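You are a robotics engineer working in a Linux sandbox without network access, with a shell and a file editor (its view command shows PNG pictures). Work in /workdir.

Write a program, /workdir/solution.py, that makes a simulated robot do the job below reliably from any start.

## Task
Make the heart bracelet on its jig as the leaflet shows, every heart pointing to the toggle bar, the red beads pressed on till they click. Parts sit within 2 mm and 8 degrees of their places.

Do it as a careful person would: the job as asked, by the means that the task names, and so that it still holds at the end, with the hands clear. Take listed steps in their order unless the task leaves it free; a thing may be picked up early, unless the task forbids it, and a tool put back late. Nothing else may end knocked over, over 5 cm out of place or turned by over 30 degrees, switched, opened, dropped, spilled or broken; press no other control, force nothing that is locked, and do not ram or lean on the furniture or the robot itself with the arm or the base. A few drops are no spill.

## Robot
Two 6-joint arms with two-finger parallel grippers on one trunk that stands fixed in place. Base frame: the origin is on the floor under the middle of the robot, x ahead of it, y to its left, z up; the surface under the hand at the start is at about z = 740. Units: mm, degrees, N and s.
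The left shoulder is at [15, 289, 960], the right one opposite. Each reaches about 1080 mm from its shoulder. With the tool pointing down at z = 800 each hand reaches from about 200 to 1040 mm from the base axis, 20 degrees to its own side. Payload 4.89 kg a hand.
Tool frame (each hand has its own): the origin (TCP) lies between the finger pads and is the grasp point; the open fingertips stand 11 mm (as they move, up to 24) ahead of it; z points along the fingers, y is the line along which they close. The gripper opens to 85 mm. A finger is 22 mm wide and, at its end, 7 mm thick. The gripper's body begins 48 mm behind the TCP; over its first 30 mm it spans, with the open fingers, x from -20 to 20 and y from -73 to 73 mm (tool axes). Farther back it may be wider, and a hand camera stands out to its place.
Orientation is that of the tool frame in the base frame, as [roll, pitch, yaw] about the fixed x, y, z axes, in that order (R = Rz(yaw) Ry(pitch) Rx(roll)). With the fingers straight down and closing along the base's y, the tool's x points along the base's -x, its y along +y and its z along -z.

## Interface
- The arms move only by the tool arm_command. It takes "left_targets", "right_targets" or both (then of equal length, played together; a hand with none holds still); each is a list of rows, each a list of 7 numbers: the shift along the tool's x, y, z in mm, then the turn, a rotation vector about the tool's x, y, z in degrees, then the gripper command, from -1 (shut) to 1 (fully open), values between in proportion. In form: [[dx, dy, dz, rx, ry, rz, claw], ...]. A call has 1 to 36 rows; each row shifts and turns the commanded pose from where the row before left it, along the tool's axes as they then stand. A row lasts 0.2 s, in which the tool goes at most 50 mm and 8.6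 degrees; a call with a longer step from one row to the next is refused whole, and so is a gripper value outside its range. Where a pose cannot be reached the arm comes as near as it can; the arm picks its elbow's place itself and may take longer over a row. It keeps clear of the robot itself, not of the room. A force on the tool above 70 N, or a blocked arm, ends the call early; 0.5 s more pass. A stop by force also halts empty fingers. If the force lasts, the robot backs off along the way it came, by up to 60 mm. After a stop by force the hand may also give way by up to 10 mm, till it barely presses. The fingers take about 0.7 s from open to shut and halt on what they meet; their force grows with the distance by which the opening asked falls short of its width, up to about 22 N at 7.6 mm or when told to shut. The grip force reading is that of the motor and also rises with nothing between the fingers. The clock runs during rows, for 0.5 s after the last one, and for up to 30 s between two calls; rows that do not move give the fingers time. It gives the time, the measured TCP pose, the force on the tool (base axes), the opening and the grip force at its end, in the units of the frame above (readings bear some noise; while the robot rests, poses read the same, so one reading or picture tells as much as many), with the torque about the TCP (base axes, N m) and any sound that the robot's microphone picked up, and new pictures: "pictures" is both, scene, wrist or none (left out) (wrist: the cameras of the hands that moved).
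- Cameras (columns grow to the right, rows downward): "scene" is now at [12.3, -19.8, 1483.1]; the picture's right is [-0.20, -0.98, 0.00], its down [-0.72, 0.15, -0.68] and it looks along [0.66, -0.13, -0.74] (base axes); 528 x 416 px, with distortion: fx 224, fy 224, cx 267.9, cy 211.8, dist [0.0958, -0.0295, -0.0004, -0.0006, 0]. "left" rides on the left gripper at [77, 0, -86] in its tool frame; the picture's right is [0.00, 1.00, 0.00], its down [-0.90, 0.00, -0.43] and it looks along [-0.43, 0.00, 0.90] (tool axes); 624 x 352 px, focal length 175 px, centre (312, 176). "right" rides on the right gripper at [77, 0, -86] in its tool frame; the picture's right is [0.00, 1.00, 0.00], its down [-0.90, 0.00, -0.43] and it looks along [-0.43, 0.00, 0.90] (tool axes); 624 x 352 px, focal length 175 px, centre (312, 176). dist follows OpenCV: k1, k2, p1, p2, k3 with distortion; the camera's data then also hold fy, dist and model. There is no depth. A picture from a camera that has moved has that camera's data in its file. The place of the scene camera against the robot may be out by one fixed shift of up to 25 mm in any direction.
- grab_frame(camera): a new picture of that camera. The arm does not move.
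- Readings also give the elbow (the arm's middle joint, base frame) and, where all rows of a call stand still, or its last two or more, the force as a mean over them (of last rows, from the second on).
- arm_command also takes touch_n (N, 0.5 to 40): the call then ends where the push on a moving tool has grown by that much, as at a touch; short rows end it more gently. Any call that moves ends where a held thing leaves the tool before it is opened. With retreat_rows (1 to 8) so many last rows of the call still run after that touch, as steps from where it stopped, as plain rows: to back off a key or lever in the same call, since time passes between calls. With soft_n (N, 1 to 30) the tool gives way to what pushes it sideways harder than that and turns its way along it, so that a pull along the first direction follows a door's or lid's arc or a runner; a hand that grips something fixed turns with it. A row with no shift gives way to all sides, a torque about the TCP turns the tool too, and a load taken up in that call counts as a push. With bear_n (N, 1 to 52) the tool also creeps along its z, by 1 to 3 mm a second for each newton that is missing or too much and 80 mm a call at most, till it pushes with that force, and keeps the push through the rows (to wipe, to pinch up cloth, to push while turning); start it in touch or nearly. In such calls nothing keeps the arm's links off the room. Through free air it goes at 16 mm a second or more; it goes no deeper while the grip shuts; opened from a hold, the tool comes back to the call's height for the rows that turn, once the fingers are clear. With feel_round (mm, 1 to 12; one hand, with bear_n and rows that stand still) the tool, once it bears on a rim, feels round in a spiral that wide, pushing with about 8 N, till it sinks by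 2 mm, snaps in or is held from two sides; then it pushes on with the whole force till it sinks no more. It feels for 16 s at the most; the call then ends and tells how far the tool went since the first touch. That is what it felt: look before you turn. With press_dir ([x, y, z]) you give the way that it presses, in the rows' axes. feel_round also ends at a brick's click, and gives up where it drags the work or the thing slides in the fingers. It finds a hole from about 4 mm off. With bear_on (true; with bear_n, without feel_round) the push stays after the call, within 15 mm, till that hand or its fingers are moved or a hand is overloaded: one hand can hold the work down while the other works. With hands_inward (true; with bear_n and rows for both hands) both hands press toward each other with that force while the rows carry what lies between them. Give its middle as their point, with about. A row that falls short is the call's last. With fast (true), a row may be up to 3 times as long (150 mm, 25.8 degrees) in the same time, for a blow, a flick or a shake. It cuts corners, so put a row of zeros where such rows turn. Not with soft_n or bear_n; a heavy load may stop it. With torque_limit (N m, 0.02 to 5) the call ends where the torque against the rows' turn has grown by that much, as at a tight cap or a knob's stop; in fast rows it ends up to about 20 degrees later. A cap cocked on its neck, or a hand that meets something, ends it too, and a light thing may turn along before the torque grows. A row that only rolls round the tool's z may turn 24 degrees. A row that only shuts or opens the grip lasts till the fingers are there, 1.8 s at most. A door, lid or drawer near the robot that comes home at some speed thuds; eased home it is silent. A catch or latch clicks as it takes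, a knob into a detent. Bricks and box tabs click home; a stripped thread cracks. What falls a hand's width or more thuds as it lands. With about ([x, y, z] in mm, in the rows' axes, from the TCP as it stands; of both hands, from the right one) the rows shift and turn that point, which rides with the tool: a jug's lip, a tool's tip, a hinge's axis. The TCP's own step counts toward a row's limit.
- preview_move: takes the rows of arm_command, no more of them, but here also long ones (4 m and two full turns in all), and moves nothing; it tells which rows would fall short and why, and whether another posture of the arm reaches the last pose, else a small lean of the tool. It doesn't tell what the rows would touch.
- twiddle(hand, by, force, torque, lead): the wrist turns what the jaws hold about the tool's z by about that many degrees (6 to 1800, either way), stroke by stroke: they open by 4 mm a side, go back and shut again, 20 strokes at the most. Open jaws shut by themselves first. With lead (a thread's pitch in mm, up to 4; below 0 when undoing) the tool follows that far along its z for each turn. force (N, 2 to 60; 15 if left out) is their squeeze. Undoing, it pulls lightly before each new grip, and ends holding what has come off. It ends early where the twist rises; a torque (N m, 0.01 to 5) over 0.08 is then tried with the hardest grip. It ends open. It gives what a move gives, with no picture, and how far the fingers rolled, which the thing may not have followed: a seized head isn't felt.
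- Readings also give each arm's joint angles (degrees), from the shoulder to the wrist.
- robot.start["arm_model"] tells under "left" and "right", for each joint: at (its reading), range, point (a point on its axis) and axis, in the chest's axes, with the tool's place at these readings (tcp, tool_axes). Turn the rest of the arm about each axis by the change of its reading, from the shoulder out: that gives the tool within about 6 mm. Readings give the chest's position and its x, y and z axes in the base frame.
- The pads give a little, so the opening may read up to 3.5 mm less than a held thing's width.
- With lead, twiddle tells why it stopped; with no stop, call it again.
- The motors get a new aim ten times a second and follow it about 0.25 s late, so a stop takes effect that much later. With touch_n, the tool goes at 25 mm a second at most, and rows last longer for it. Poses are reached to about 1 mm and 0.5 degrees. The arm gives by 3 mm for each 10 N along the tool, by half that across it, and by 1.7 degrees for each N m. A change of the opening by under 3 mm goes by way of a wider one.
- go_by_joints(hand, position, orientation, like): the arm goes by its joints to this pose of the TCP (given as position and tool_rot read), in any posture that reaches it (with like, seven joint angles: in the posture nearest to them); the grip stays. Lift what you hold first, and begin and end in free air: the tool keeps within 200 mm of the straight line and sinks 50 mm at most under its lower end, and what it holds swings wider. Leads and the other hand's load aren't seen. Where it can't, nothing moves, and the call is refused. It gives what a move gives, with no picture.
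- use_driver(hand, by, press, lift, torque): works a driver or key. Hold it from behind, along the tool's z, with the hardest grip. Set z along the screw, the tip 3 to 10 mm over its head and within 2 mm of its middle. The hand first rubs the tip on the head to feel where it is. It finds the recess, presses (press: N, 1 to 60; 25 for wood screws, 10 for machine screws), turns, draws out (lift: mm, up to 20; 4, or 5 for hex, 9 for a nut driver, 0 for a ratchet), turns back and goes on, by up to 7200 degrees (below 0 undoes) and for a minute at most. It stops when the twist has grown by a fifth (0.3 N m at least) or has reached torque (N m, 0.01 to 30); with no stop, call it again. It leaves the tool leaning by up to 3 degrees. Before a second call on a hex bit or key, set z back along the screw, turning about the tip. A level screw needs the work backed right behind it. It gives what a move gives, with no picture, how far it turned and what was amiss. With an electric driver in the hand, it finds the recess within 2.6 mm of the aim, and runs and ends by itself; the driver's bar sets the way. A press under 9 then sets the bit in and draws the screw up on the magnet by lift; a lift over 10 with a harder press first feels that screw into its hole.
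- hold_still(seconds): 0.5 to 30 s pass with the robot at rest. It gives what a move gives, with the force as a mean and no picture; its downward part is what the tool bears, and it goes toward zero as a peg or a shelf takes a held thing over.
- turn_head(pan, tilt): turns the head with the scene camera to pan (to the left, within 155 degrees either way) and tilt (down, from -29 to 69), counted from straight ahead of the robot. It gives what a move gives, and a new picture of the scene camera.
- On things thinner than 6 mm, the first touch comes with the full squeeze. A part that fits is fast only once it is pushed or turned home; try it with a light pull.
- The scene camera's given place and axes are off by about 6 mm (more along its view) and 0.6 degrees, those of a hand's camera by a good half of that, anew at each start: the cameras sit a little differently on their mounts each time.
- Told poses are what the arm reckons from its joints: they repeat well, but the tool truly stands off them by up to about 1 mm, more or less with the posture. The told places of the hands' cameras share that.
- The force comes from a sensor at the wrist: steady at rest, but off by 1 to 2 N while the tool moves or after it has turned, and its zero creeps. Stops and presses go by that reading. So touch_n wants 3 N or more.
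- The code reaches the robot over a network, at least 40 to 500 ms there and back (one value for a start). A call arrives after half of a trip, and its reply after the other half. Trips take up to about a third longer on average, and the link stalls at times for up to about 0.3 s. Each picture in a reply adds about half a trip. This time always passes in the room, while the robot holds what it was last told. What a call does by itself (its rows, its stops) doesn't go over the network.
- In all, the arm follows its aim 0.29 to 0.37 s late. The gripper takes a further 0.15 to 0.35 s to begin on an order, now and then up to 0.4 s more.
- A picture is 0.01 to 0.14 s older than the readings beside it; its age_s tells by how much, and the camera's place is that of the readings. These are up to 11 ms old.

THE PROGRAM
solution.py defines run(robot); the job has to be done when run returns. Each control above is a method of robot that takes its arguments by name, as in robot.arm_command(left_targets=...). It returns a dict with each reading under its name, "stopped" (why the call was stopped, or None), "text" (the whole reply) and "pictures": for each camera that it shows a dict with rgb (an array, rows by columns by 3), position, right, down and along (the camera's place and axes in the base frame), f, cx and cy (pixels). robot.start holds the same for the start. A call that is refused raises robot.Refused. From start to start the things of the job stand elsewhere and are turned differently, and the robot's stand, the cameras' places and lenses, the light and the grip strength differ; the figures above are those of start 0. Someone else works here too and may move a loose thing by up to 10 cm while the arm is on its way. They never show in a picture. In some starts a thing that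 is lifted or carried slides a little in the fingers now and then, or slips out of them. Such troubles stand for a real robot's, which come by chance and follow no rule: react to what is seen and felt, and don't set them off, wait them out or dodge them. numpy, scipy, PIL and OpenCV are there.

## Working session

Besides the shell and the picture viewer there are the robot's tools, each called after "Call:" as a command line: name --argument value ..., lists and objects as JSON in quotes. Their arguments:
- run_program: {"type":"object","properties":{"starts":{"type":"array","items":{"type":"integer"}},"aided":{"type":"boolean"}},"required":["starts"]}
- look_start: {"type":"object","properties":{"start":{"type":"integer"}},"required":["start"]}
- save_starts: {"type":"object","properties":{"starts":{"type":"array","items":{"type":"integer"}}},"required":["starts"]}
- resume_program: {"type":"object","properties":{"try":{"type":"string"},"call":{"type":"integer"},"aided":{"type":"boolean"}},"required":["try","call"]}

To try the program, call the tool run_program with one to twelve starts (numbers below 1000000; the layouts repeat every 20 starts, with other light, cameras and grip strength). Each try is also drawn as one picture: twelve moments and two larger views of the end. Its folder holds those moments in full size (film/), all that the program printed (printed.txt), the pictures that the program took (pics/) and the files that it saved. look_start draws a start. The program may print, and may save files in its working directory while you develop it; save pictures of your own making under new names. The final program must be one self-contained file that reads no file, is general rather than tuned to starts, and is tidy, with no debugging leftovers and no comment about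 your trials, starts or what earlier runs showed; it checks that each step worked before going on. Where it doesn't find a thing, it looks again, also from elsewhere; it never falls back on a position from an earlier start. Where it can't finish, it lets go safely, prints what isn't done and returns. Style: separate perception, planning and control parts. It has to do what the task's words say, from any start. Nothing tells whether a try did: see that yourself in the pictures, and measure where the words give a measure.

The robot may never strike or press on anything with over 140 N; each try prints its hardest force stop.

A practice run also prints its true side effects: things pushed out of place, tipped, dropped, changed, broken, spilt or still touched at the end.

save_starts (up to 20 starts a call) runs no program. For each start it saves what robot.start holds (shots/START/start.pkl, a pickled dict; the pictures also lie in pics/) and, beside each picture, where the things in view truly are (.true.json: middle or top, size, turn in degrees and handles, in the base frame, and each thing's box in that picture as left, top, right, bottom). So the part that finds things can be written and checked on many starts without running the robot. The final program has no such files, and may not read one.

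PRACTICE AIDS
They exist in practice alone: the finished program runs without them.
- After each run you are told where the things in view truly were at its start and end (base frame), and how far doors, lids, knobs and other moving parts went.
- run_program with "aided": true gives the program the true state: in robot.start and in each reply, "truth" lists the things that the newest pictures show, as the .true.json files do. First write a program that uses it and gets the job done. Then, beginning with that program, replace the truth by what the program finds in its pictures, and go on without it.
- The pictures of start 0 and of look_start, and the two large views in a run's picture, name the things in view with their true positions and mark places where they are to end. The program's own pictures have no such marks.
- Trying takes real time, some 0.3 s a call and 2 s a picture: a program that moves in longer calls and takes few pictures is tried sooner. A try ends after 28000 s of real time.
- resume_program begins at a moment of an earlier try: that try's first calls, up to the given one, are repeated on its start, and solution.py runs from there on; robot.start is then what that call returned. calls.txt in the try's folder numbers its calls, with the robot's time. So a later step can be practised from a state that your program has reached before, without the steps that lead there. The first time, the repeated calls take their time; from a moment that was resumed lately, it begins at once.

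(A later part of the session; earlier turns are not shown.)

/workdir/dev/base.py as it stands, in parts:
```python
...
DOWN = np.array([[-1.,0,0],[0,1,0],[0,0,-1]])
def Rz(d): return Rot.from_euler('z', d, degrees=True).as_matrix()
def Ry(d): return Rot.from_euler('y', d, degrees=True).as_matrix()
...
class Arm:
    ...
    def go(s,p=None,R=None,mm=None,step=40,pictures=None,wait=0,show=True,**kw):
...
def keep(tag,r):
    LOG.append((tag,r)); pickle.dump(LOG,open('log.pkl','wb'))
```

```bash
cd /workdir; cat > dev/lg.py <<'EOF'
import pickle, numpy as np, cv2
def load(run):
    return pickle.load(open(f'/workdir/runs/{run}/log.pkl','rb'))
def pic(r):
    return next(iter(r['pictures'].values()))
def save(ims,out,cols=1):
    h=max(i.shape[0] for i in ims);w=max(i.shape[1] for i in ims)
    W=np.zeros((h*((len(ims)+cols-1)//cols),w*cols,3),np.uint8)
    for k,i in enumerate(ims):
        if i.ndim==2: i=np.dstack([i]*3)
        W[h*(k//cols):h*(k//cols)+i.shape[0],w*(k%cols):w*(k%cols)+i.shape[1]]=i
    cv2.imwrite('/workdir/pics/'+out,W[...,::-1])
def crop(im,u,v,w,h,s,rot=True):
    M=np.array([[1/s,0,u-w/2],[0,1/s,v-h/2]])
    o=cv2.warpAffine(im,M,(int(w*s),int(h*s)),flags=cv2.INTER_CUBIC|cv2.WARP_INVERSE_MAP)
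    return o[::-1,::-1].copy() if rot else o
def proj(p,X):
    d=np.asarray(X,float)-p['position'];z=d@p['along']
    return np.stack([p['cx']+p['f']*(d@p['right'])/z,p['cy']+p['f']*(d@p['down'])/z],-1)
EOF
python3 -c "
import sys;sys.path.insert(0,'dev')
from lg import *
D=dict(load('004_start1'))
ims=[]
for t,X in [('stud_side',[585,-162,765]),('stud_side2',[585,-162,765]),('bead_side',[665,-162,765]),('stud_top',[585,-162,765])]:
    p=pic(D[t]);u,v=proj(p,X);print(t,u,v,p['position'])
    ims.append(crop(p['rgb'],u-50,v,220,80,7))
save(ims,'a.png')
ims=[crop(pic(D[f'f{m}'])['rgb'],312,260,300,180,2.2) for m in [40,29,20,12,3,0]]
save(ims,'b.png',2)
"
```

```text
stud_side 309.32006296606863 88.97743797565461 [ 545.1 -161.3  799.7]
stud_side2 306.72101130698684 77.03225704206793 [ 554.2 -160.8  790.1]
bead_side 309.6402879589292 71.36665619233798 [ 630.  -161.3  795. ]
stud_top 309.9905534291778 26.40177970521586 [ 590.8 -161.4  833.3]
```

View /workdir/pics/a.png

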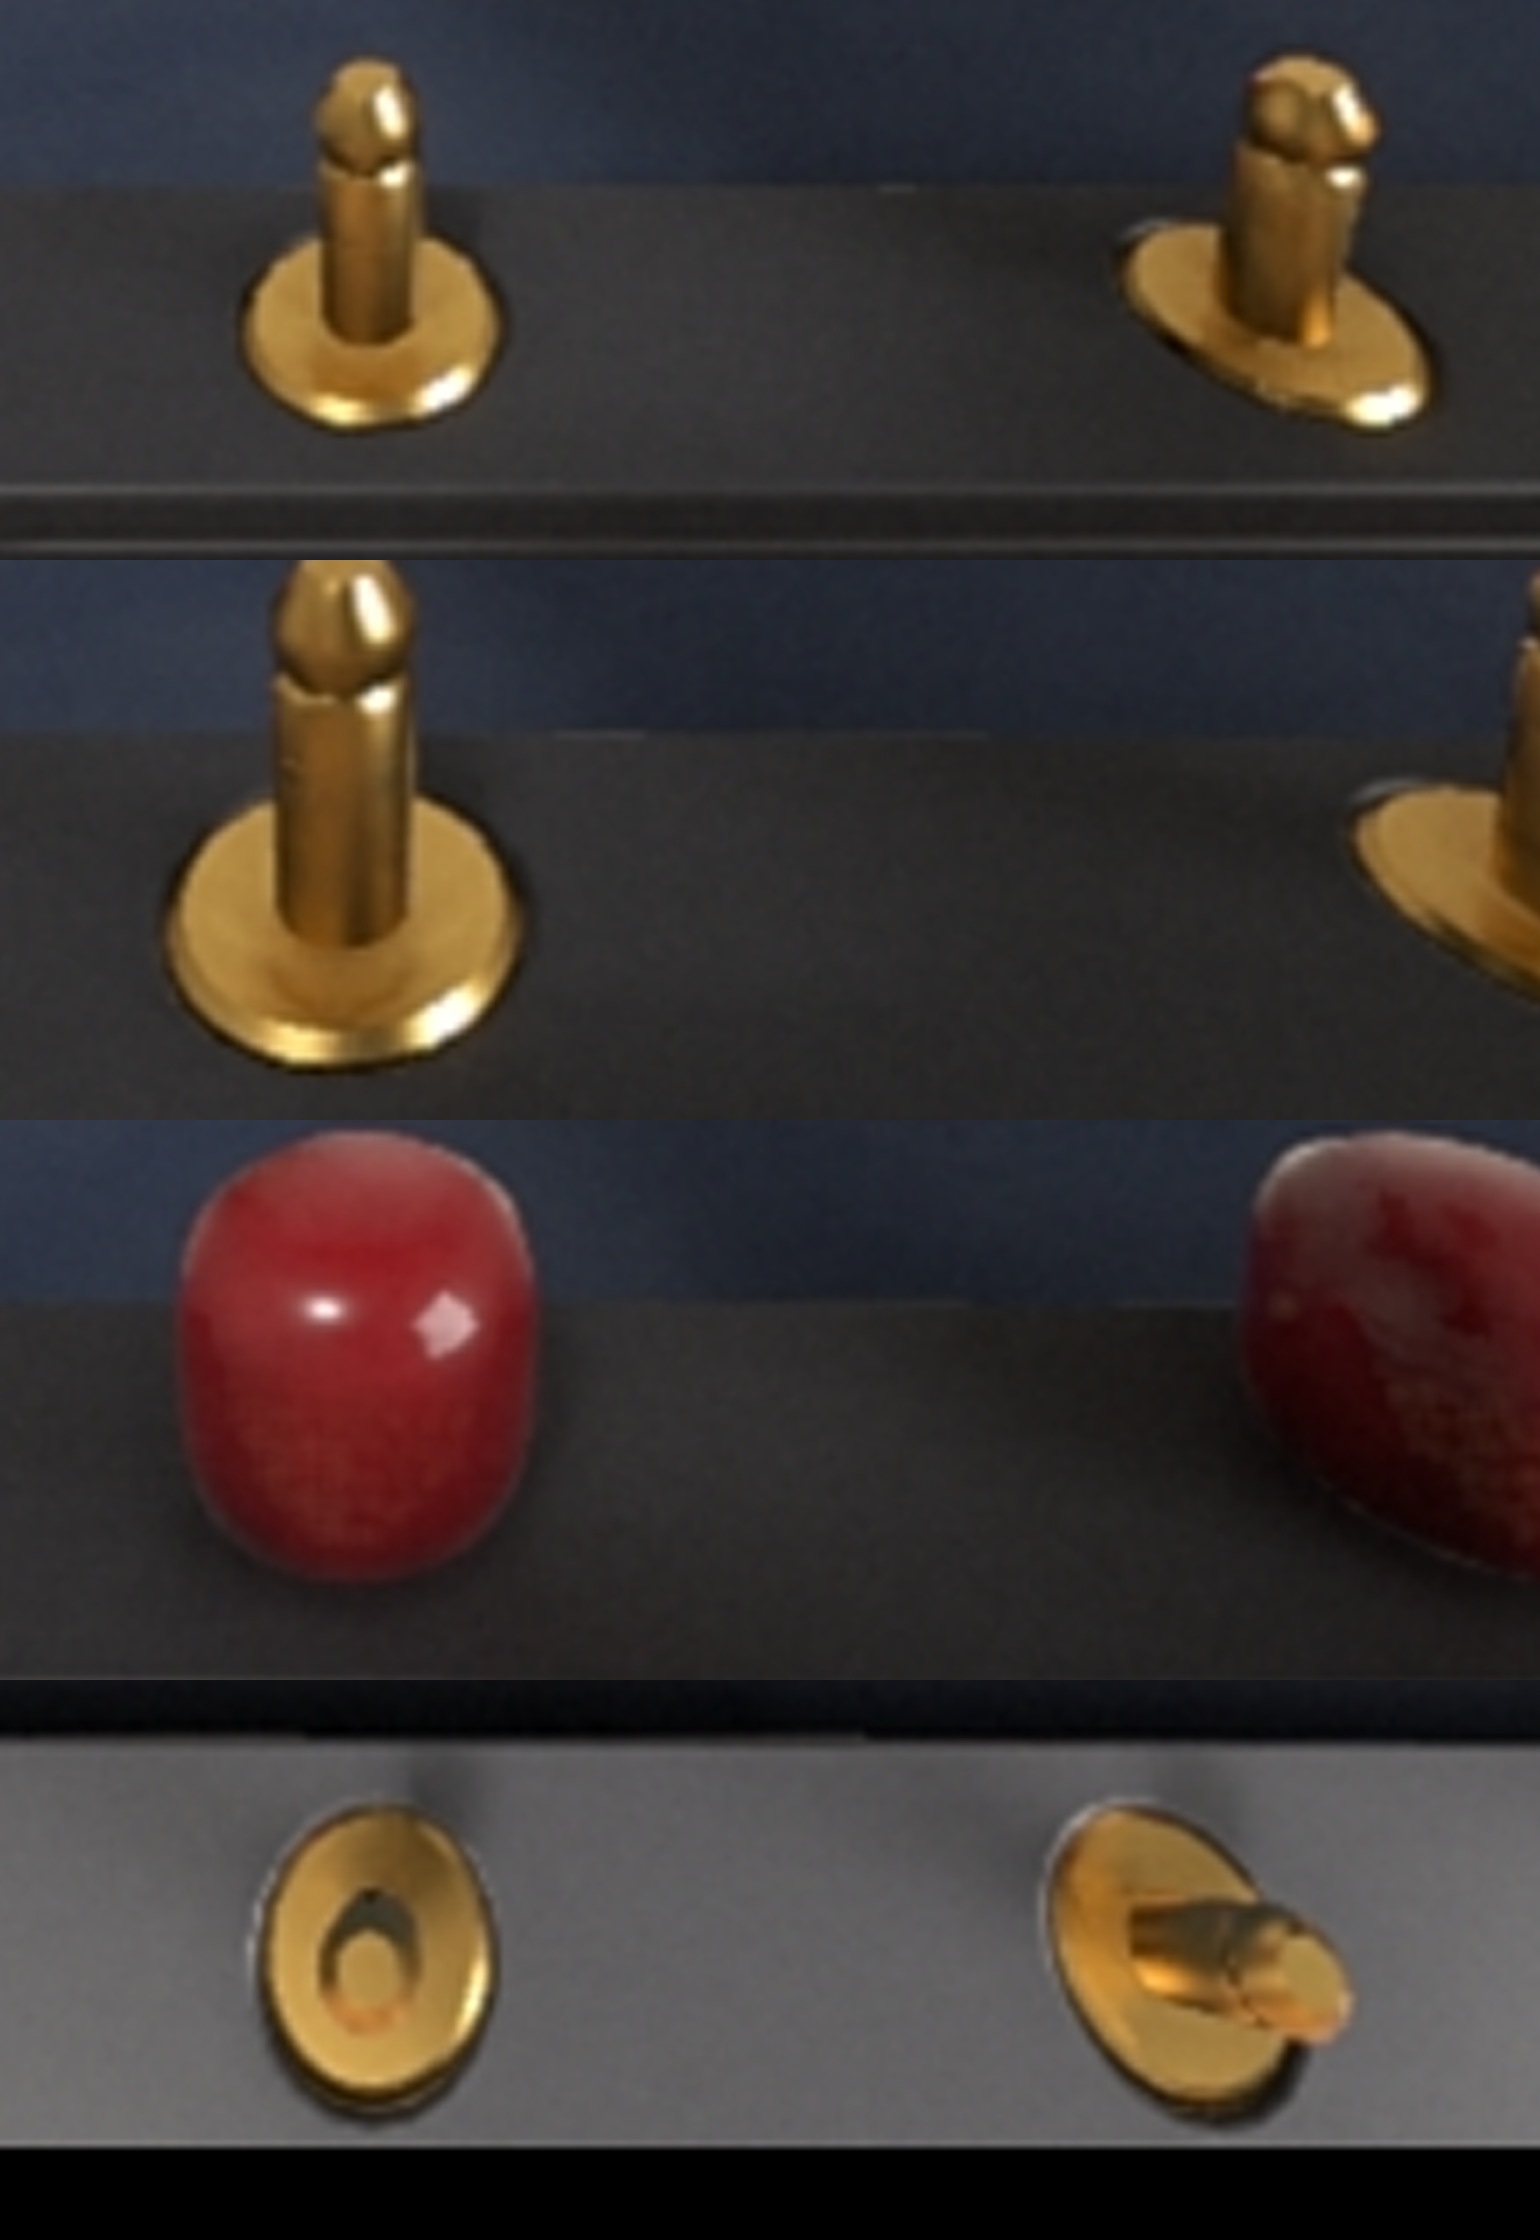

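View /workdir/pics/b.png

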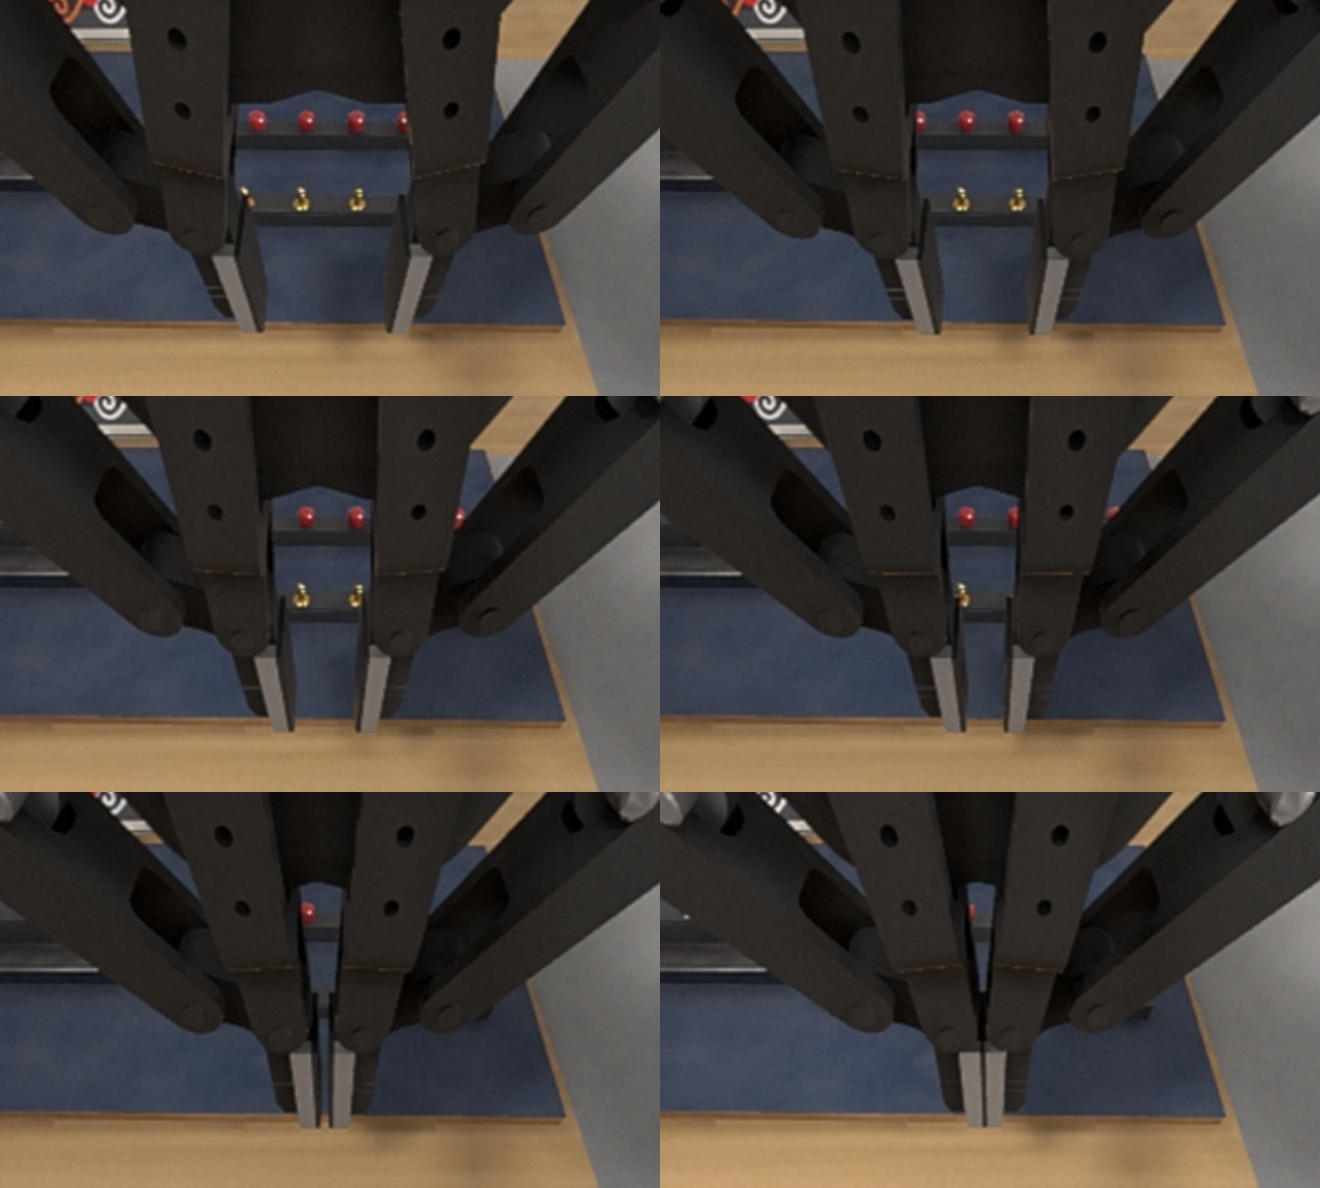

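```bash
cd /workdir && cat > dev/e3.py <<'EOF'
CAM=np.array([77.,0,-86])
def run(robot):
    J=np.array([640.,70,0])
    L=Arm(robot,'left');R=Arm(robot,'right')
    def camgo(A,tag,c,tilt,yaw=0,**k):
        Rr=Rz(yaw)@Ry(-tilt)@DOWN
        p=J+c-Rr@CAM
        assert p[2]>795,p
        r=A.go(p,Rr,pictures='wrist',wait=2,**k);keep(tag,r)
    R.go(J+[-100,-420,1000])
    L.go(J+[0,200,900],Ry(-35)@DOWN)
    camgo(L,'heart_top',[-85,195,823],35)
    camgo(L,'bar_top',[-80,135,823],35)
    camgo(L,'ring_top',[-80,315,823],35)
    camgo(L,'heart_side',[-105,195,800],52)
    L.go(J+[0,200,900])
    camgo(L,'jig_side',[-35,77,810],52)
    camgo(L,'jig_side2',[-35,-77,810],52)
    camgo(L,'jig_side3',[-50,0,790],65)
    camgo(L,'jig_top',[-20,77,835],32)
    camgo(L,'jig_top2',[-20,-77,835],32)
    L.go(J+[0,0,860],DOWN)
    for A in (L,R):
        if A is R:
            L.go(J+[-100,380,1000],DOWN); R.go(J+[0,0,860],DOWN)
        for yaw in [0,45,90,-45,-90]:
            for dp in ([[0,0,820],[60,0,820],[30,60,820],[30,-60,820],[40,0,900]] if yaw==0 else [[0,0,820],[60,0,820]] if abs(yaw)==45 else [[0,0,820],[60,0,820],[100,0,850]]):
                p=J+Rz(yaw)@np.array(dp,float)
                keep(f'{A.hand}_{yaw}_{dp}',A.go(p,Rz(yaw)@DOWN,mm=60,wait=2,pictures='wrist'))
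EOF
cat dev/base.py dev/e3.py > solution.py
```

```text
(no output)
```

Call:
run_program --starts '[1]' --aided true

```text
start 1: the program ran to its end; ended at 105 s after 45 calls; force stops 0; side effects: none; picture: runs/005_start1/film.png
truly, at the start (base frame, mm): gold heart link middle [665.0, 355.0, 762.0], turned -180.0 degrees; copper heart link middle [665.0, 295.0, 762.0], turned -180.0 degrees; silver heart link middle [665.0, 235.0, 762.0], turned -180.0 degrees; copper heart link middle [585.0, 325.0, 762.0], turned -180.0 degrees; gold heart link middle [585.0, 265.0, 762.0], turned -180.0 degrees; toggle bar middle [587.0, 205.0, 762.0], turned -180.0 degrees; toggle ring middle [585.0, 385.0, 762.0], turned 180.0 degrees; cap bead middle [665.0, -198.0, 766.0], turned -90.0 degrees; cap bead middle [665.0, -234.0, 766.0], turned -90.0 degrees; cap bead middle [665.0, -270.0, 766.0], turned -90.0 degrees; bracelet jig middle [640.0, 70.0, 765.0], turned -90.0 degrees; work board middle [650.0, 70.0, 750.0], turned -90.0 degrees; leaflet middle [920.0, 70.0, 873.0], turned -90.0 degrees
truly, at the end (base frame, mm): link stud middle [585.0, -126.0, 765.0], turned -90.0 degrees; link stud middle [585.0, -162.0, 765.0], turned -90.0 degrees; link stud middle [585.0, -198.0, 765.0], turned -90.0 degrees; link stud middle [585.0, -234.0, 765.0], turned -90.0 degrees; cap bead middle [665.0, -90.0, 766.0], turned -90.0 degrees; cap bead middle [665.0, -126.0, 766.0], turned -90.0 degrees; cap bead middle [665.0, -162.0, 766.0], turned -90.0 degrees; cap bead middle [665.0, -198.0, 766.0], turned -90.0 degrees; cap bead middle [665.0, -234.0, 766.0], turned -90.0 degrees; cap bead middle [665.0, -270.0, 766.0], turned -90.0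 degrees; bracelet jig middle [640.0, 70.0, 765.0], turned -90.0 degrees; work board middle [650.0, 70.0, 750.0], turned -90.0 degrees; leaflet middle [920.0, 70.0, 873.0], turned -90.0 degrees
 stop=None
t=60.6 left cmd=[640.  10. 820.] pos=[639.5, 9.8, 820.2] rot=[179.9, 0.1, 89.9] F=[-4.0, 2.3, -1.6] open=60.5 gf=0.0 stop=None
t=62.6 left cmd=[640. -30. 850.] pos=[639.4, -30.2, 850.2] rot=[179.9, 0.1, 89.9] F=[-4.2, 2.0, -1.5] open=60.5 gf=0.0 stop=None
t=66.4 left cmd=[ 540.  450. 1000.] pos=[539.1, 449.9, 999.0] rot=[-179.7, 0.1, 179.8] F=[0.0, -0.1, 0.2] open=60.5 gf=0.1 stop=None
t=70.0 right cmd=[640.  70. 860.] pos=[639.5, 70.5, 859.3] rot=[-179.9, -0.1, 180.0] F=[-0.4, -0.3, 0.2] open=85.1 gf=0.0 stop=None
t=71.6 right cmd=[640.  70. 820.] pos=[639.6, 70.3, 819.7] rot=[180.0, 0.0, 180.0] F=[-0.2, 0.4, 0.6] open=60.5 gf=0.0 stop=None
t=73.5 right cmd=[700.  70. 820.] pos=[699.8, 70.3, 819.9] rot=[180.0, 0.0, 180.0] F=[-0.4, 0.1, 0.2] open=60.5 gf=0.1 stop=None
t=75.5 right cmd=[670. 130. 820.] pos=[669.5, 130.7, 819.3] rot=[180.0, 0.0, 180.0] F=[-0.4, 0.0, 0.2] open=60.5 gf=0.1 stop=None
t=77.6 right cmd=[670.  10. 820.] pos=[669.3, 10.2, 819.1] rot=[180.0, 0.0, 180.0] F=[-0.5, 0.6, 0.0] open=60.5 gf=0.0 stop=None
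t=79.8 right cmd=[680.  70. 900.] pos=[679.1, 70.2, 899.9] rot=[180.0, 0.0, 180.0] F=[-0.4, 0.0, 0.1] open=60.5 gf=0.0 stop=None
t=82.5 right cmd=[640.  70. 820.] pos=[638.9, 70.4, 819.5] rot=[180.0, -0.2, -134.9] F=[-2.2, 1.3, 1.7] open=60.5 gf=0.0 stop=None
t=84.5 right cmd=[682.43 112.43 820.  ] pos=[681.8, 112.7, 819.7] rot=[180.0, -0.2, -135.0] F=[-2.3, 0.9, 1.3] open=60.5 gf=0.1 stop=None
t=87.2 right cmd=[640.  70. 820.] pos=[639.3, 70.3, 819.8] rot=[-180.0, 0.1, -90.2] F=[-3.8, 3.1, 2.5] open=60.5 gf=0.1 stop=None
t=89.2 right cmd=[640. 130. 820.] pos=[638.8, 130.3, 819.9] rot=[-180.0, 0.1, -90.2] F=[-3.9, 2.0, 2.7] open=60.5 gf=0.0 stop=None
t=91.1 right cmd=[640. 170. 850.] pos=[639.5, 169.9, 849.9] rot=[-180.0, 0.1, -90.2] F=[-3.9, 2.4, 2.5] open=60.5 gf=0.1 stop=None
t=96.1 right cmd=[640.  70. 820.] pos=[639.3, 69.6, 818.9] rot=[179.8, -0.1, 134.9] F=[1.9, -0.8, -1.3] open=60.5 gf=0.0 stop=None
t=98.0 right cmd=[682.43  27.57 820.  ] pos=[681.4, 27.8, 818.9] rot=[179.8, -0.1, 134.9] F=[1.5, -0.7, -0.8] open=60.5 gf=0.1 stop=None
t=100.8 right cmd=[640.  70. 820.] pos=[639.6, 70.5, 819.1] rot=[-179.9, 0.0, 89.8] F=[3.3, -2.0, -2.2] open=60.5 gf=0.2 stop=None
t=102.8 right cmd=[640.  10. 820.] pos=[639.3, 9.9, 819.2] rot=[-179.9, 0.0, 89.9] F=[3.2, -1.9, -2.3] open=60.5 gf=0.0 stop=None
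t=104.7 right cmd=[640. -30. 850.] pos=[639.0, -29.8, 848.9] rot=[-179.9, 0.0, 89.9] F=[3.1, -1.7, -2.6] open=60.5 gf=0.1 stop=None
```

```bash
cd /workdir; python3 -c "
import sys;sys.path.insert(0,'dev')
from lg import *
D=dict(load('005_start1'))
ims=[]
for t,X in [('heart_top',[585,265,762]),('bar_top',[587,205,762]),('ring_top',[585,385,762]),('heart_side',[585,265,762])]:
    p=pic(D[t]);u,v=proj(p,X);print(t,u,v,p['position'])
    ims.append(crop(p['rgb'],u,v,130,130,5))
save(ims,'a.png',2)
ims=[crop(pic(D[t])['rgb'],312,80,624,160,2.5) for t in ['jig_side','jig_side2','jig_side3','jig_top']]
save(ims,'b.png',1)
"
```

```text
heart_top 309.7531299976769 55.88674300451501 [554.9 265.7 823.5]
bar_top 308.7134073509842 46.665364286437296 [559.5 206.  823.6]
ring_top 307.64846068653253 38.558916448560126 [559.6 386.3 823.6]
heart_side 310.66860856783137 94.04761019596988 [534.6 265.3 800.9]
```

View /workdir/pics/a.png

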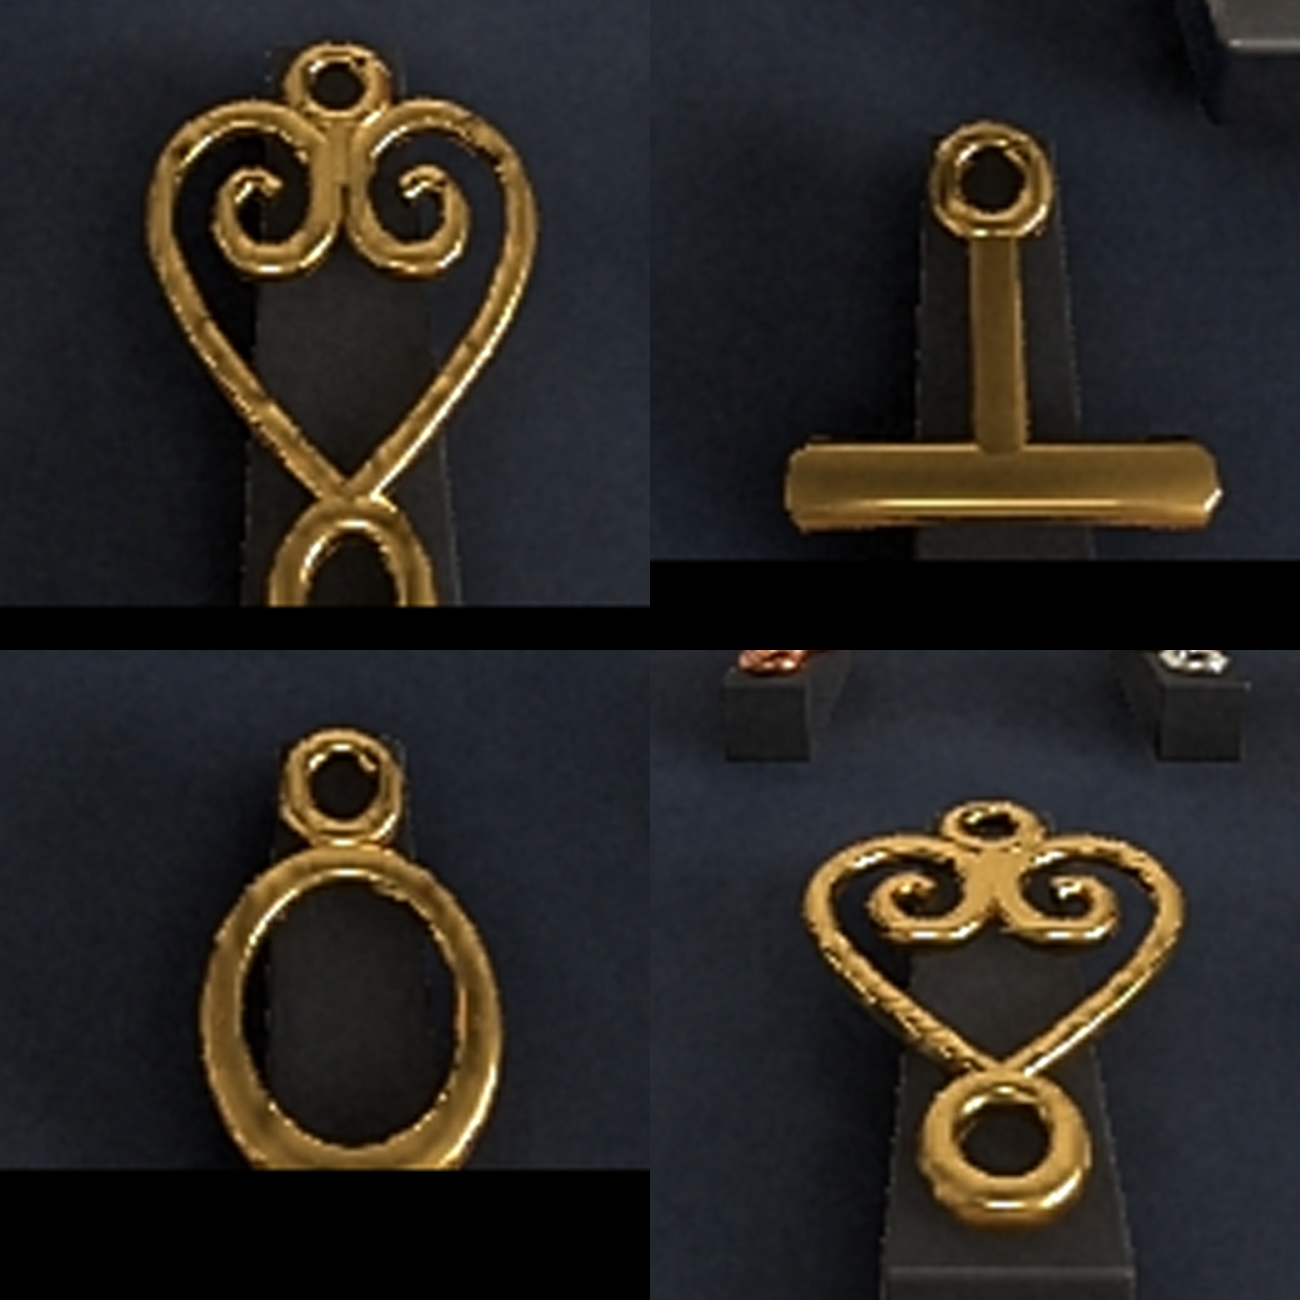

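View /workdir/pics/b.png

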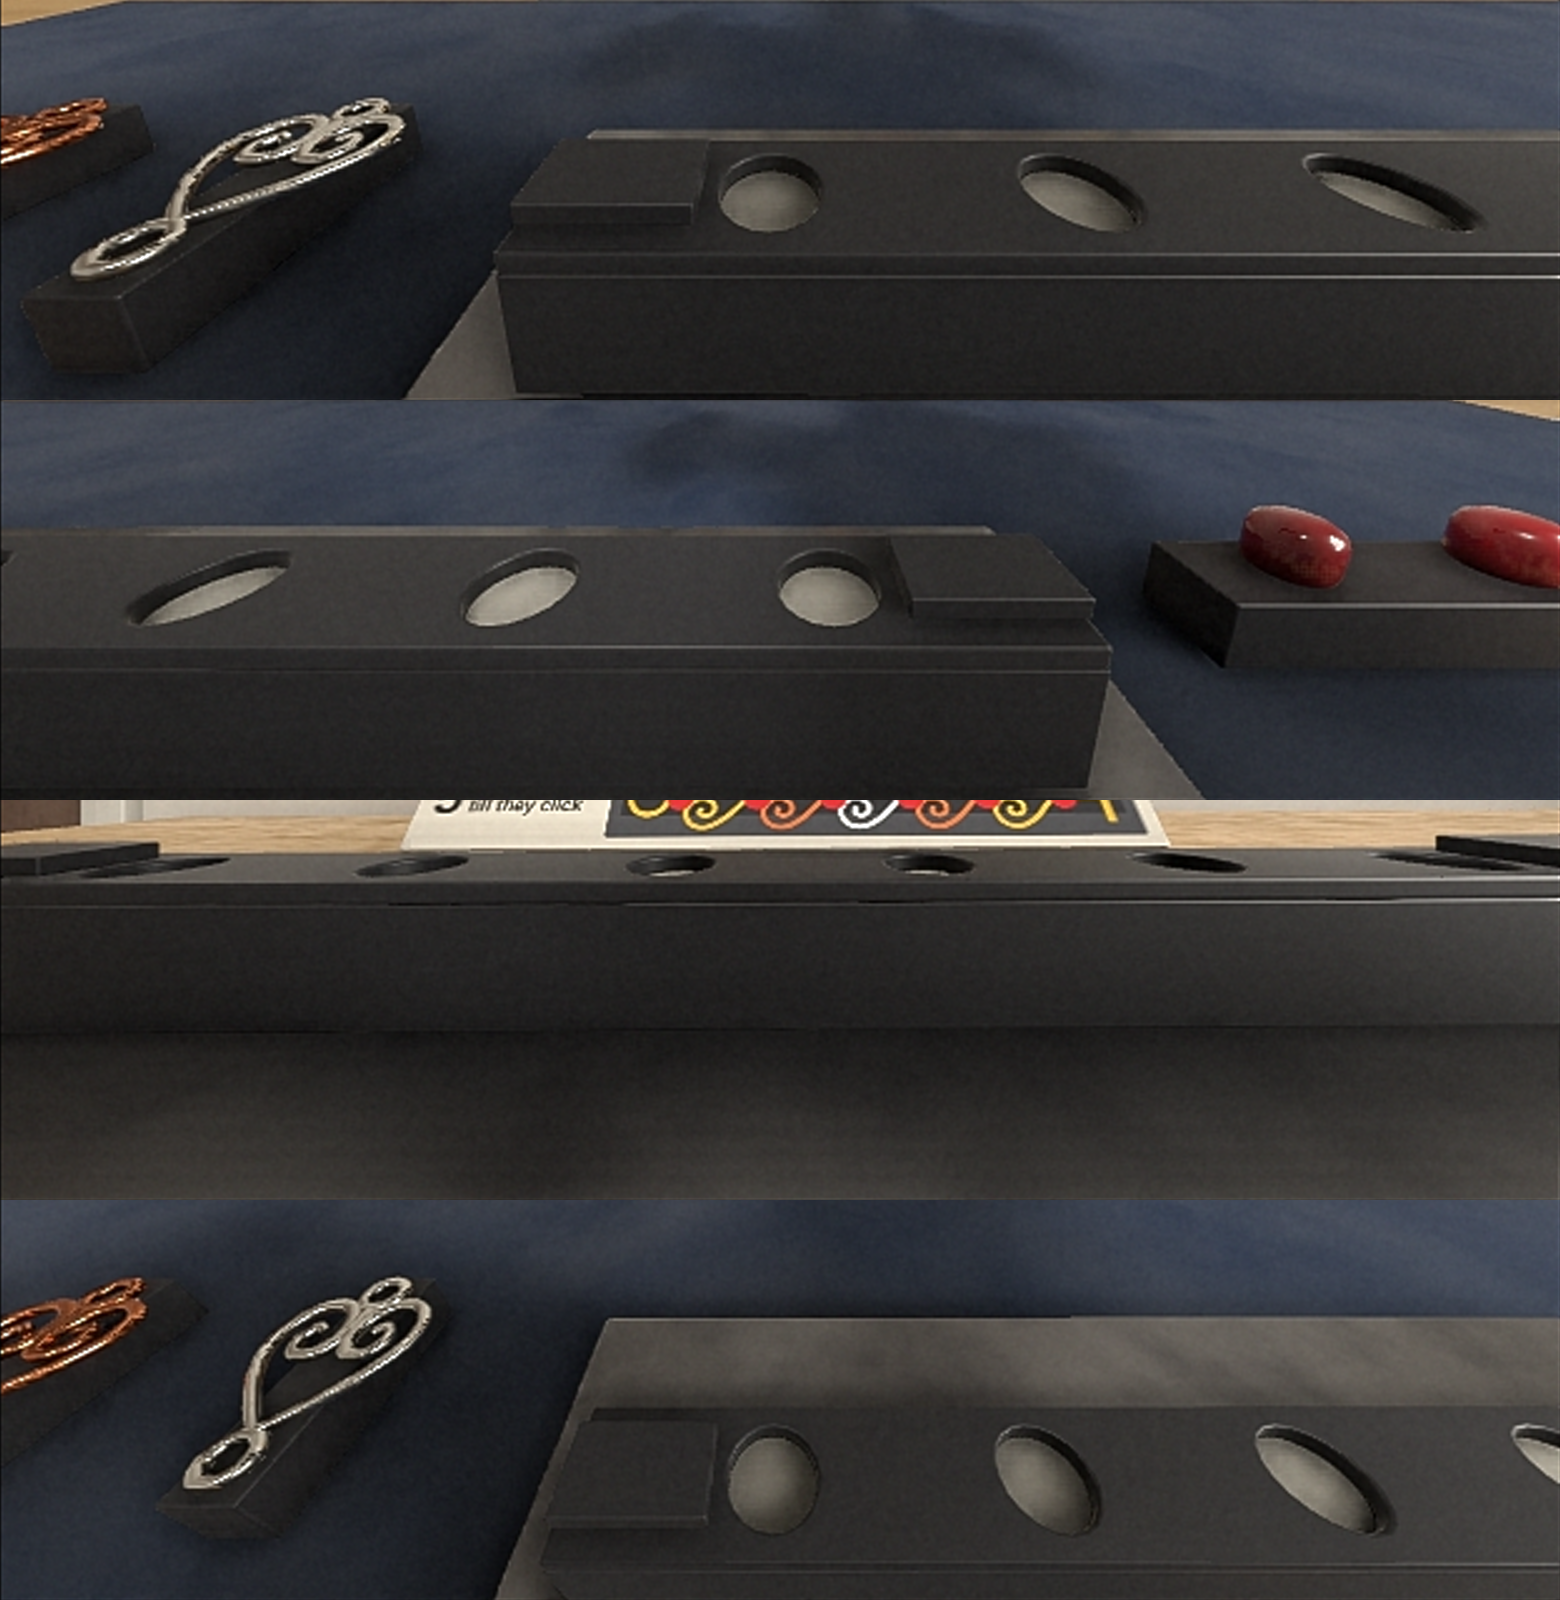

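```bash
cd /workdir; cat >> dev/lg.py <<'EOF'
from scipy.spatial.transform import Rotation as Rot
np.set_printoptions(precision=2, suppress=True, linewidth=200)
class Cam:
    def __init__(s,p,corr=np.zeros(6),shift=np.zeros(3)):
        A=np.stack([p['right'],p['down'],p['along']],1)
        U,_,Vt=np.linalg.svd(A);A=U@Vt
        s.pos=p['position']+A@corr[:3]+shift; s.A=A@Rot.from_rotvec(corr[3:],degrees=True).as_matrix()
        s.f=p['f'];s.c=np.array([p['cx']-.5,p['cy']-.5]);s.rgb=p['rgb']
    def proj(s,X):
        d=(np.asarray(X,float)-s.pos)@s.A
        return s.c+s.f*d[...,:2]/d[...,2:]
    def onz(s,uv,z):
        uv=np.asarray(uv,float)
        d=np.concatenate([(uv-s.c)/s.f,np.ones(uv.shape[:-1]+(1,))],-1)@s.A.T
        return s.pos+d*((z-s.pos[2])/d[...,2:])
    def rect(s,c,hx,hy,res):
        # rows: x decreasing, cols: y decreasing (as seen from the robot)
        xs=c[0]-np.arange(-hx,hx+1e-6,res);ys=c[1]-np.arange(-hy,hy+1e-6,res)
        G=np.stack([*np.meshgrid(xs,ys,indexing='ij'),np.full((len(xs),len(ys)),c[2])],-1)
        uv=s.proj(G).astype(np.float32)
        return cv2.remap(s.rgb,uv[...,0],uv[...,1],cv2.INTER_CUBIC),G
EOF
python3 -c "
import sys;sys.path.insert(0,'dev')
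from lg import *
D=load('005_start1')
ims=[]
for t,r in D[9:]:
    c=Cam(pic(r));im,G=c.rect([640,70,778],42,125,0.5)
    cv2.putText(im,t,(0,12),0,0.45,(255,255,0));ims.append(im)
save(ims,'a.png',3)
"
```

```text
(no output)
```

View /workdir/pics/a.png

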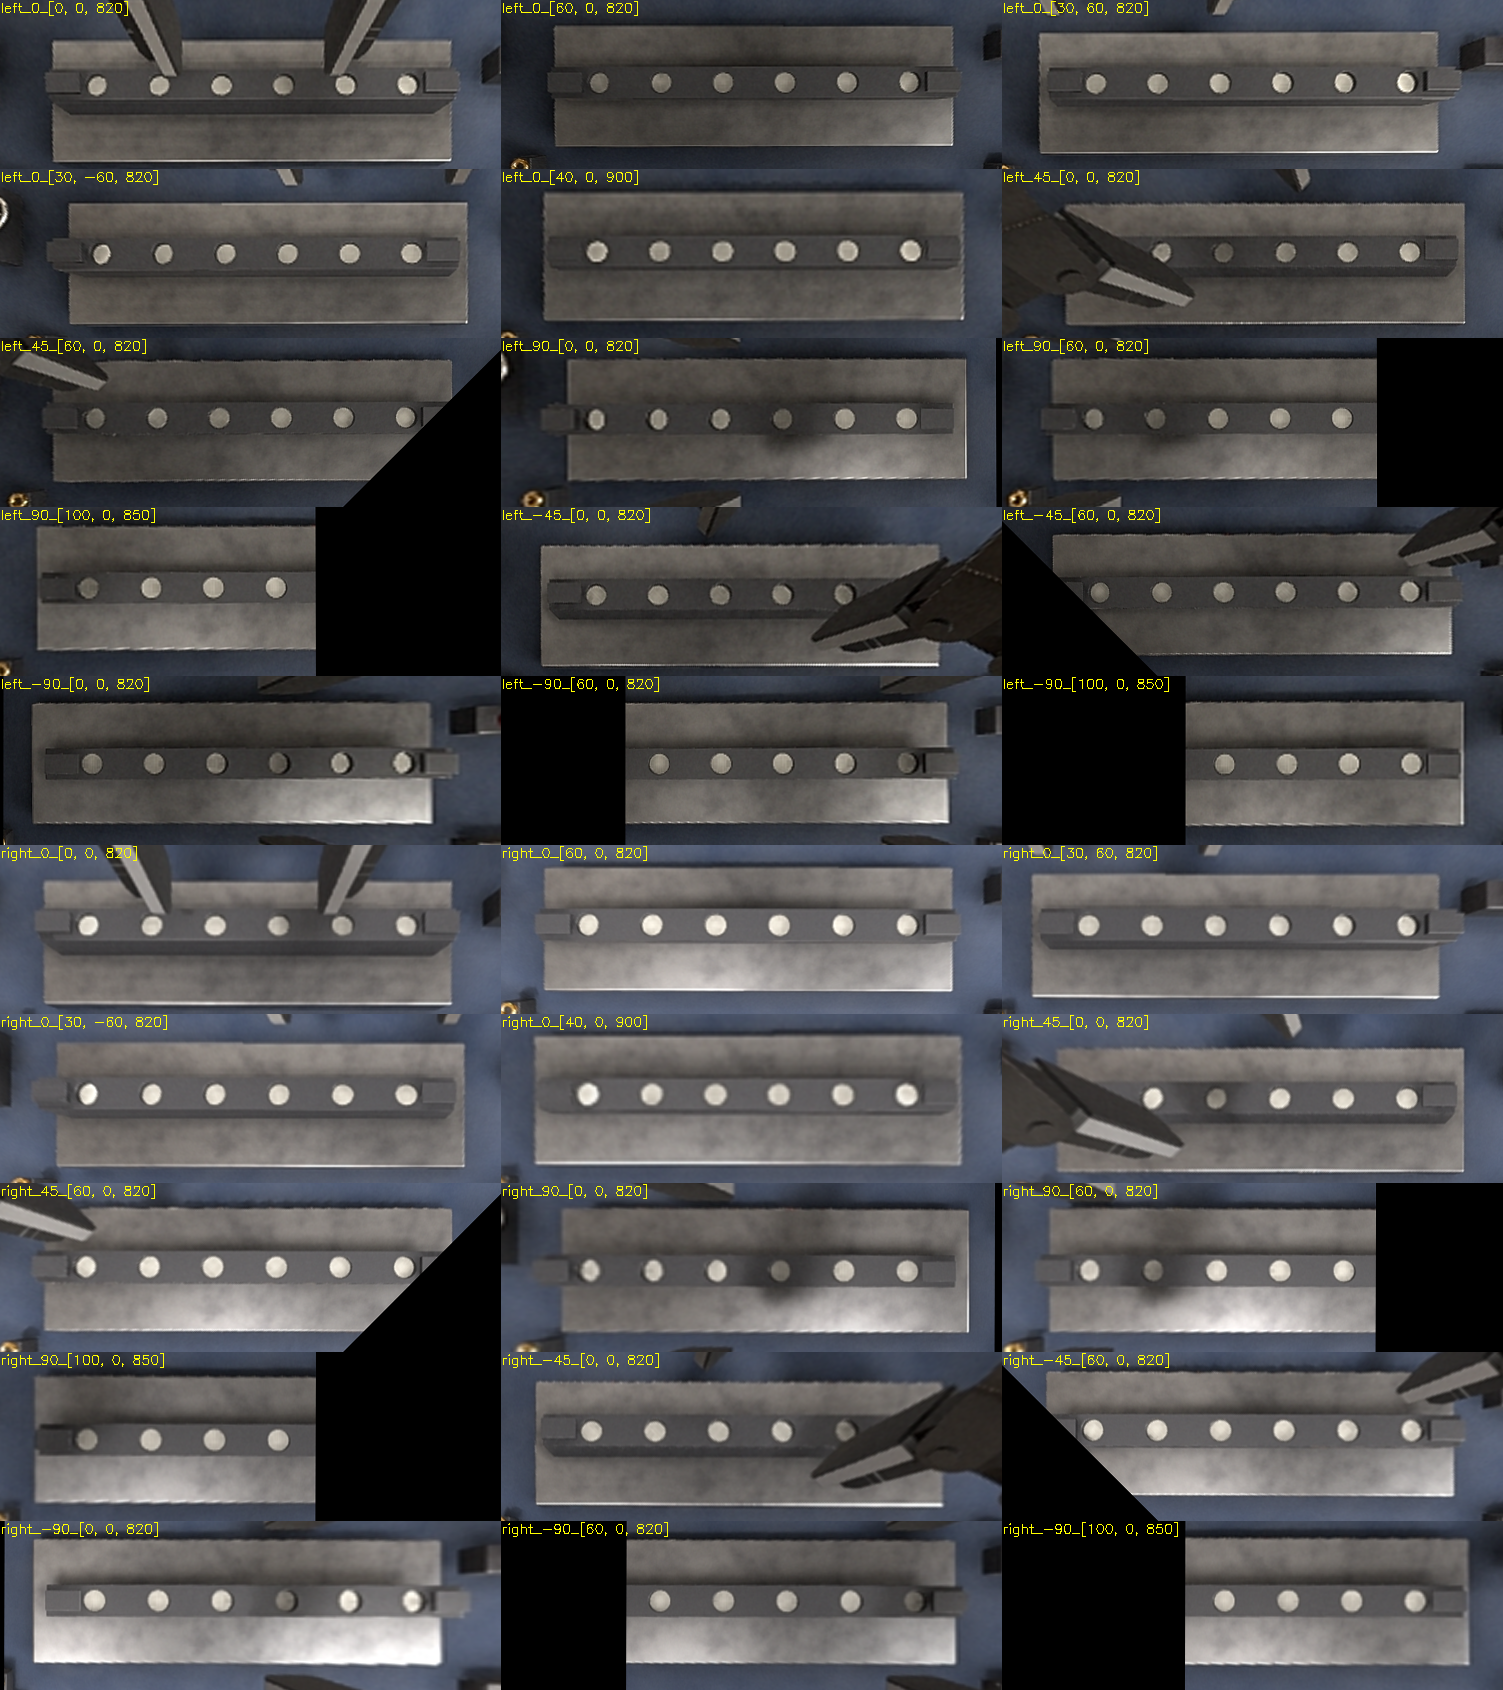

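```bash
cd /workdir; cat > dev/ba1.py <<'EOF'
import sys;sys.path.insert(0,'/workdir/dev')
from lg import *
from scipy.optimize import least_squares
from scipy.ndimage import map_coordinates, gaussian_filter1d
def find_disc(c,X,r=5.0,search=5):
    res=.25
    im,G=c.rect(X,search+r+3,search+r+3,res)
    uv=c.proj(G)
    g=im.astype(np.float32).mean(2)
    k=np.arange(-(r+2),r+2+1e-6,res);rr=np.hypot(*np.meshgrid(k,k))
    T=(rr<r).astype(np.float32)
    s=cv2.matchTemplate(g,T,cv2.TM_CCOEFF_NORMED);i,j=np.unravel_index(s.argmax(),s.shape)
    if s.max()<0.75: return None
    P=G[i+len(k)//2,j+len(k)//2].copy()
    gray=c.rgb.astype(np.float32).mean(2)
    a=np.arange(32)*2*np.pi/32;rs=np.arange(r-2,r+2,.1)
    for it in range(2):
        pts=P+np.stack([np.cos(a),np.sin(a),0*a],-1)[:,None]*rs[None,:,None]
        uv=c.proj(pts)
        if uv.min()<1 or uv[...,0].max()>622 or uv[...,1].max()>350: return None
        pr=map_coordinates(gray,[uv[...,1],uv[...,0]],order=3)
        d=-gaussian_filter1d(pr,2.5,axis=1,order=1,mode='nearest')
        w=np.clip(d-0.5*d.max(1,keepdims=True),0,None)
        e=(w*rs).sum(1)/(w.sum(1)+1e-9)
        B=np.stack([a*0+1,np.cos(a),np.sin(a),np.cos(2*a),np.sin(2*a)],1)
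        q=np.linalg.lstsq(B,e,rcond=None)[0];P[:2]+=q[1:3]
    rms=np.std(B@q-e)
    if rms>0.2: return None
    return c.proj(P),q[0],rms
if __name__=='__main__':
  D=load('005_start1')
  J=np.array([640,70,778.])
  for hand in ['left','right']:
    V=[(t,pic(r)) for t,r in D if t.startswith(hand)]
    obs=[]
    for n,(t,p) in enumerate(V):
        c=Cam(p)
        for k in range(6):
            o=find_disc(c,J+[0,(2.5-k)*31.3,0])
            if o: obs.append((n,k,*o))
    print(hand,len(obs),'r',np.mean([o[3] for o in obs]),np.max([o[3] for o in obs]))
    def resid(x,shift=None):
        cams=[Cam(p,x[:6],np.zeros(3) if shift is None else shift[n]) for n,(t,p) in enumerate(V)]
        out=[]
        for n,k,uv,_,_ in obs:
            s=(2.5-k)*x[11]
            X=J+x[6:9]+s*np.array([np.radians(x[9]),1,np.radians(x[10])])
            out.append(cams[n].proj(X)-uv)
        return np.array(out)
    x0=np.zeros(12);x0[11]=31.3
    s=least_squares(lambda x:np.r_[resid(x).ravel()/.15,x[:3]/3,x[3:6]/.35,x[6:9]/1],x0)
    r=resid(s.x);print(s.x,'rms px',r.std(0),'pitch %.3f'%s.x[11]);print(np.sqrt(np.diag(np.linalg.inv(s.jac.T@s.jac))))
    for n,(t,p) in enumerate(V):
        m=[i for i,o in enumerate(obs) if o[0]==n]
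        print(t,len(m),r[m].mean(0),r[m].std(0))
EOF
python3 dev/ba1.py
```

```text
left 77 r 4.839908499203807 5.0868169118637265
[ 1.74  0.7  -4.46  0.12 -0.02  0.26  0.19  0.66 -0.14  0.08  0.07 32.02] rms px [0.15 0.16] pitch 32.020
[0.09 0.41 0.85 0.03 0.03 0.02 0.02 0.02 0.94 0.03 0.05 0.01]
left_0_[0, 0, 820] 6 [ 0.04 -0.28] [0.09 0.02]
left_0_[60, 0, 820] 6 [0.22 0.28] [0.06 0.04]
left_0_[30, 60, 820] 6 [ 0.02 -0.15] [0.05 0.04]
left_0_[30, -60, 820] 6 [0.11 0.09] [0.1  0.08]
left_0_[40, 0, 900] 6 [-0.02  0.05] [0.04 0.04]
left_45_[0, 0, 820] 4 [-0.09  0.19] [0.03 0.03]
left_45_[60, 0, 820] 6 [ 0.19 -0.09] [0.08 0.05]
left_90_[0, 0, 820] 6 [-0.05 -0.14] [0.05 0.1 ]
left_90_[60, 0, 820] 4 [ 0.01 -0.03] [0.02 0.05]
left_90_[100, 0, 850] 3 [-0.33 -0.05] [0.04 0.08]
left_-45_[0, 0, 820] 5 [0.07 0.09] [0.06 0.07]
left_-45_[60, 0, 820] 6 [-0.29  0.08] [0.06 0.05]
left_-90_[0, 0, 820] 5 [0.05 0.08] [0.05 0.07]
left_-90_[60, 0, 820] 4 [-0.13  0.06] [0.04 0.1 ]
left_-90_[100, 0, 850] 4 [-0.04 -0.15] [0.01 0.1 ]
right 81 r 5.020820941028267 5.271079527906599
[-1.85 -1.66 -1.62 -0.07 -0.04 -0.06  0.27  0.02 -0.17  0.07 -0.13 32.  ] rms px [0.14 0.15] pitch 32.001
[0.08 0.41 0.85 0.03 0.03 0.02 0.02 0.02 0.94 0.02 0.04 0.01]
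right_0_[0, 0, 820] 6 [ 0.26 -0.17] [0.08 0.05]
right_0_[60, 0, 820] 6 [0.08 0.03] [0.09 0.08]
right_0_[30, 60, 820] 6 [-0.05  0.02] [0.08 0.05]
right_0_[30, -60, 820] 6 [-0.08  0.08] [0.12 0.07]
right_0_[40, 0, 900] 6 [-0.    0.08] [0.05 0.02]
right_45_[0, 0, 820] 5 [0.2  0.11] [0.06 0.06]
right_45_[60, 0, 820] 6 [-0.16 -0.13] [0.07 0.08]
right_90_[0, 0, 820] 6 [-0.08  0.03] [0.03 0.09]
right_90_[60, 0, 820] 5 [ 0.06 -0.15] [0.02 0.09]
right_90_[100, 0, 850] 4 [-0.04  0.07] [0.03 0.1 ]
right_-45_[0, 0, 820] 4 [-0.07  0.31] [0.03 0.04]
right_-45_[60, 0, 820] 6 [ 0.02 -0.1 ] [0.08 0.13]
right_-90_[0, 0, 820] 6 [-0.15 -0.1 ] [0.06 0.04]
right_-90_[60, 0, 820] 5 [ 0.08 -0.02] [0.04 0.12]
right_-90_[100, 0, 850] 4 [-0.03  0.24] [0.01 0.04]
```

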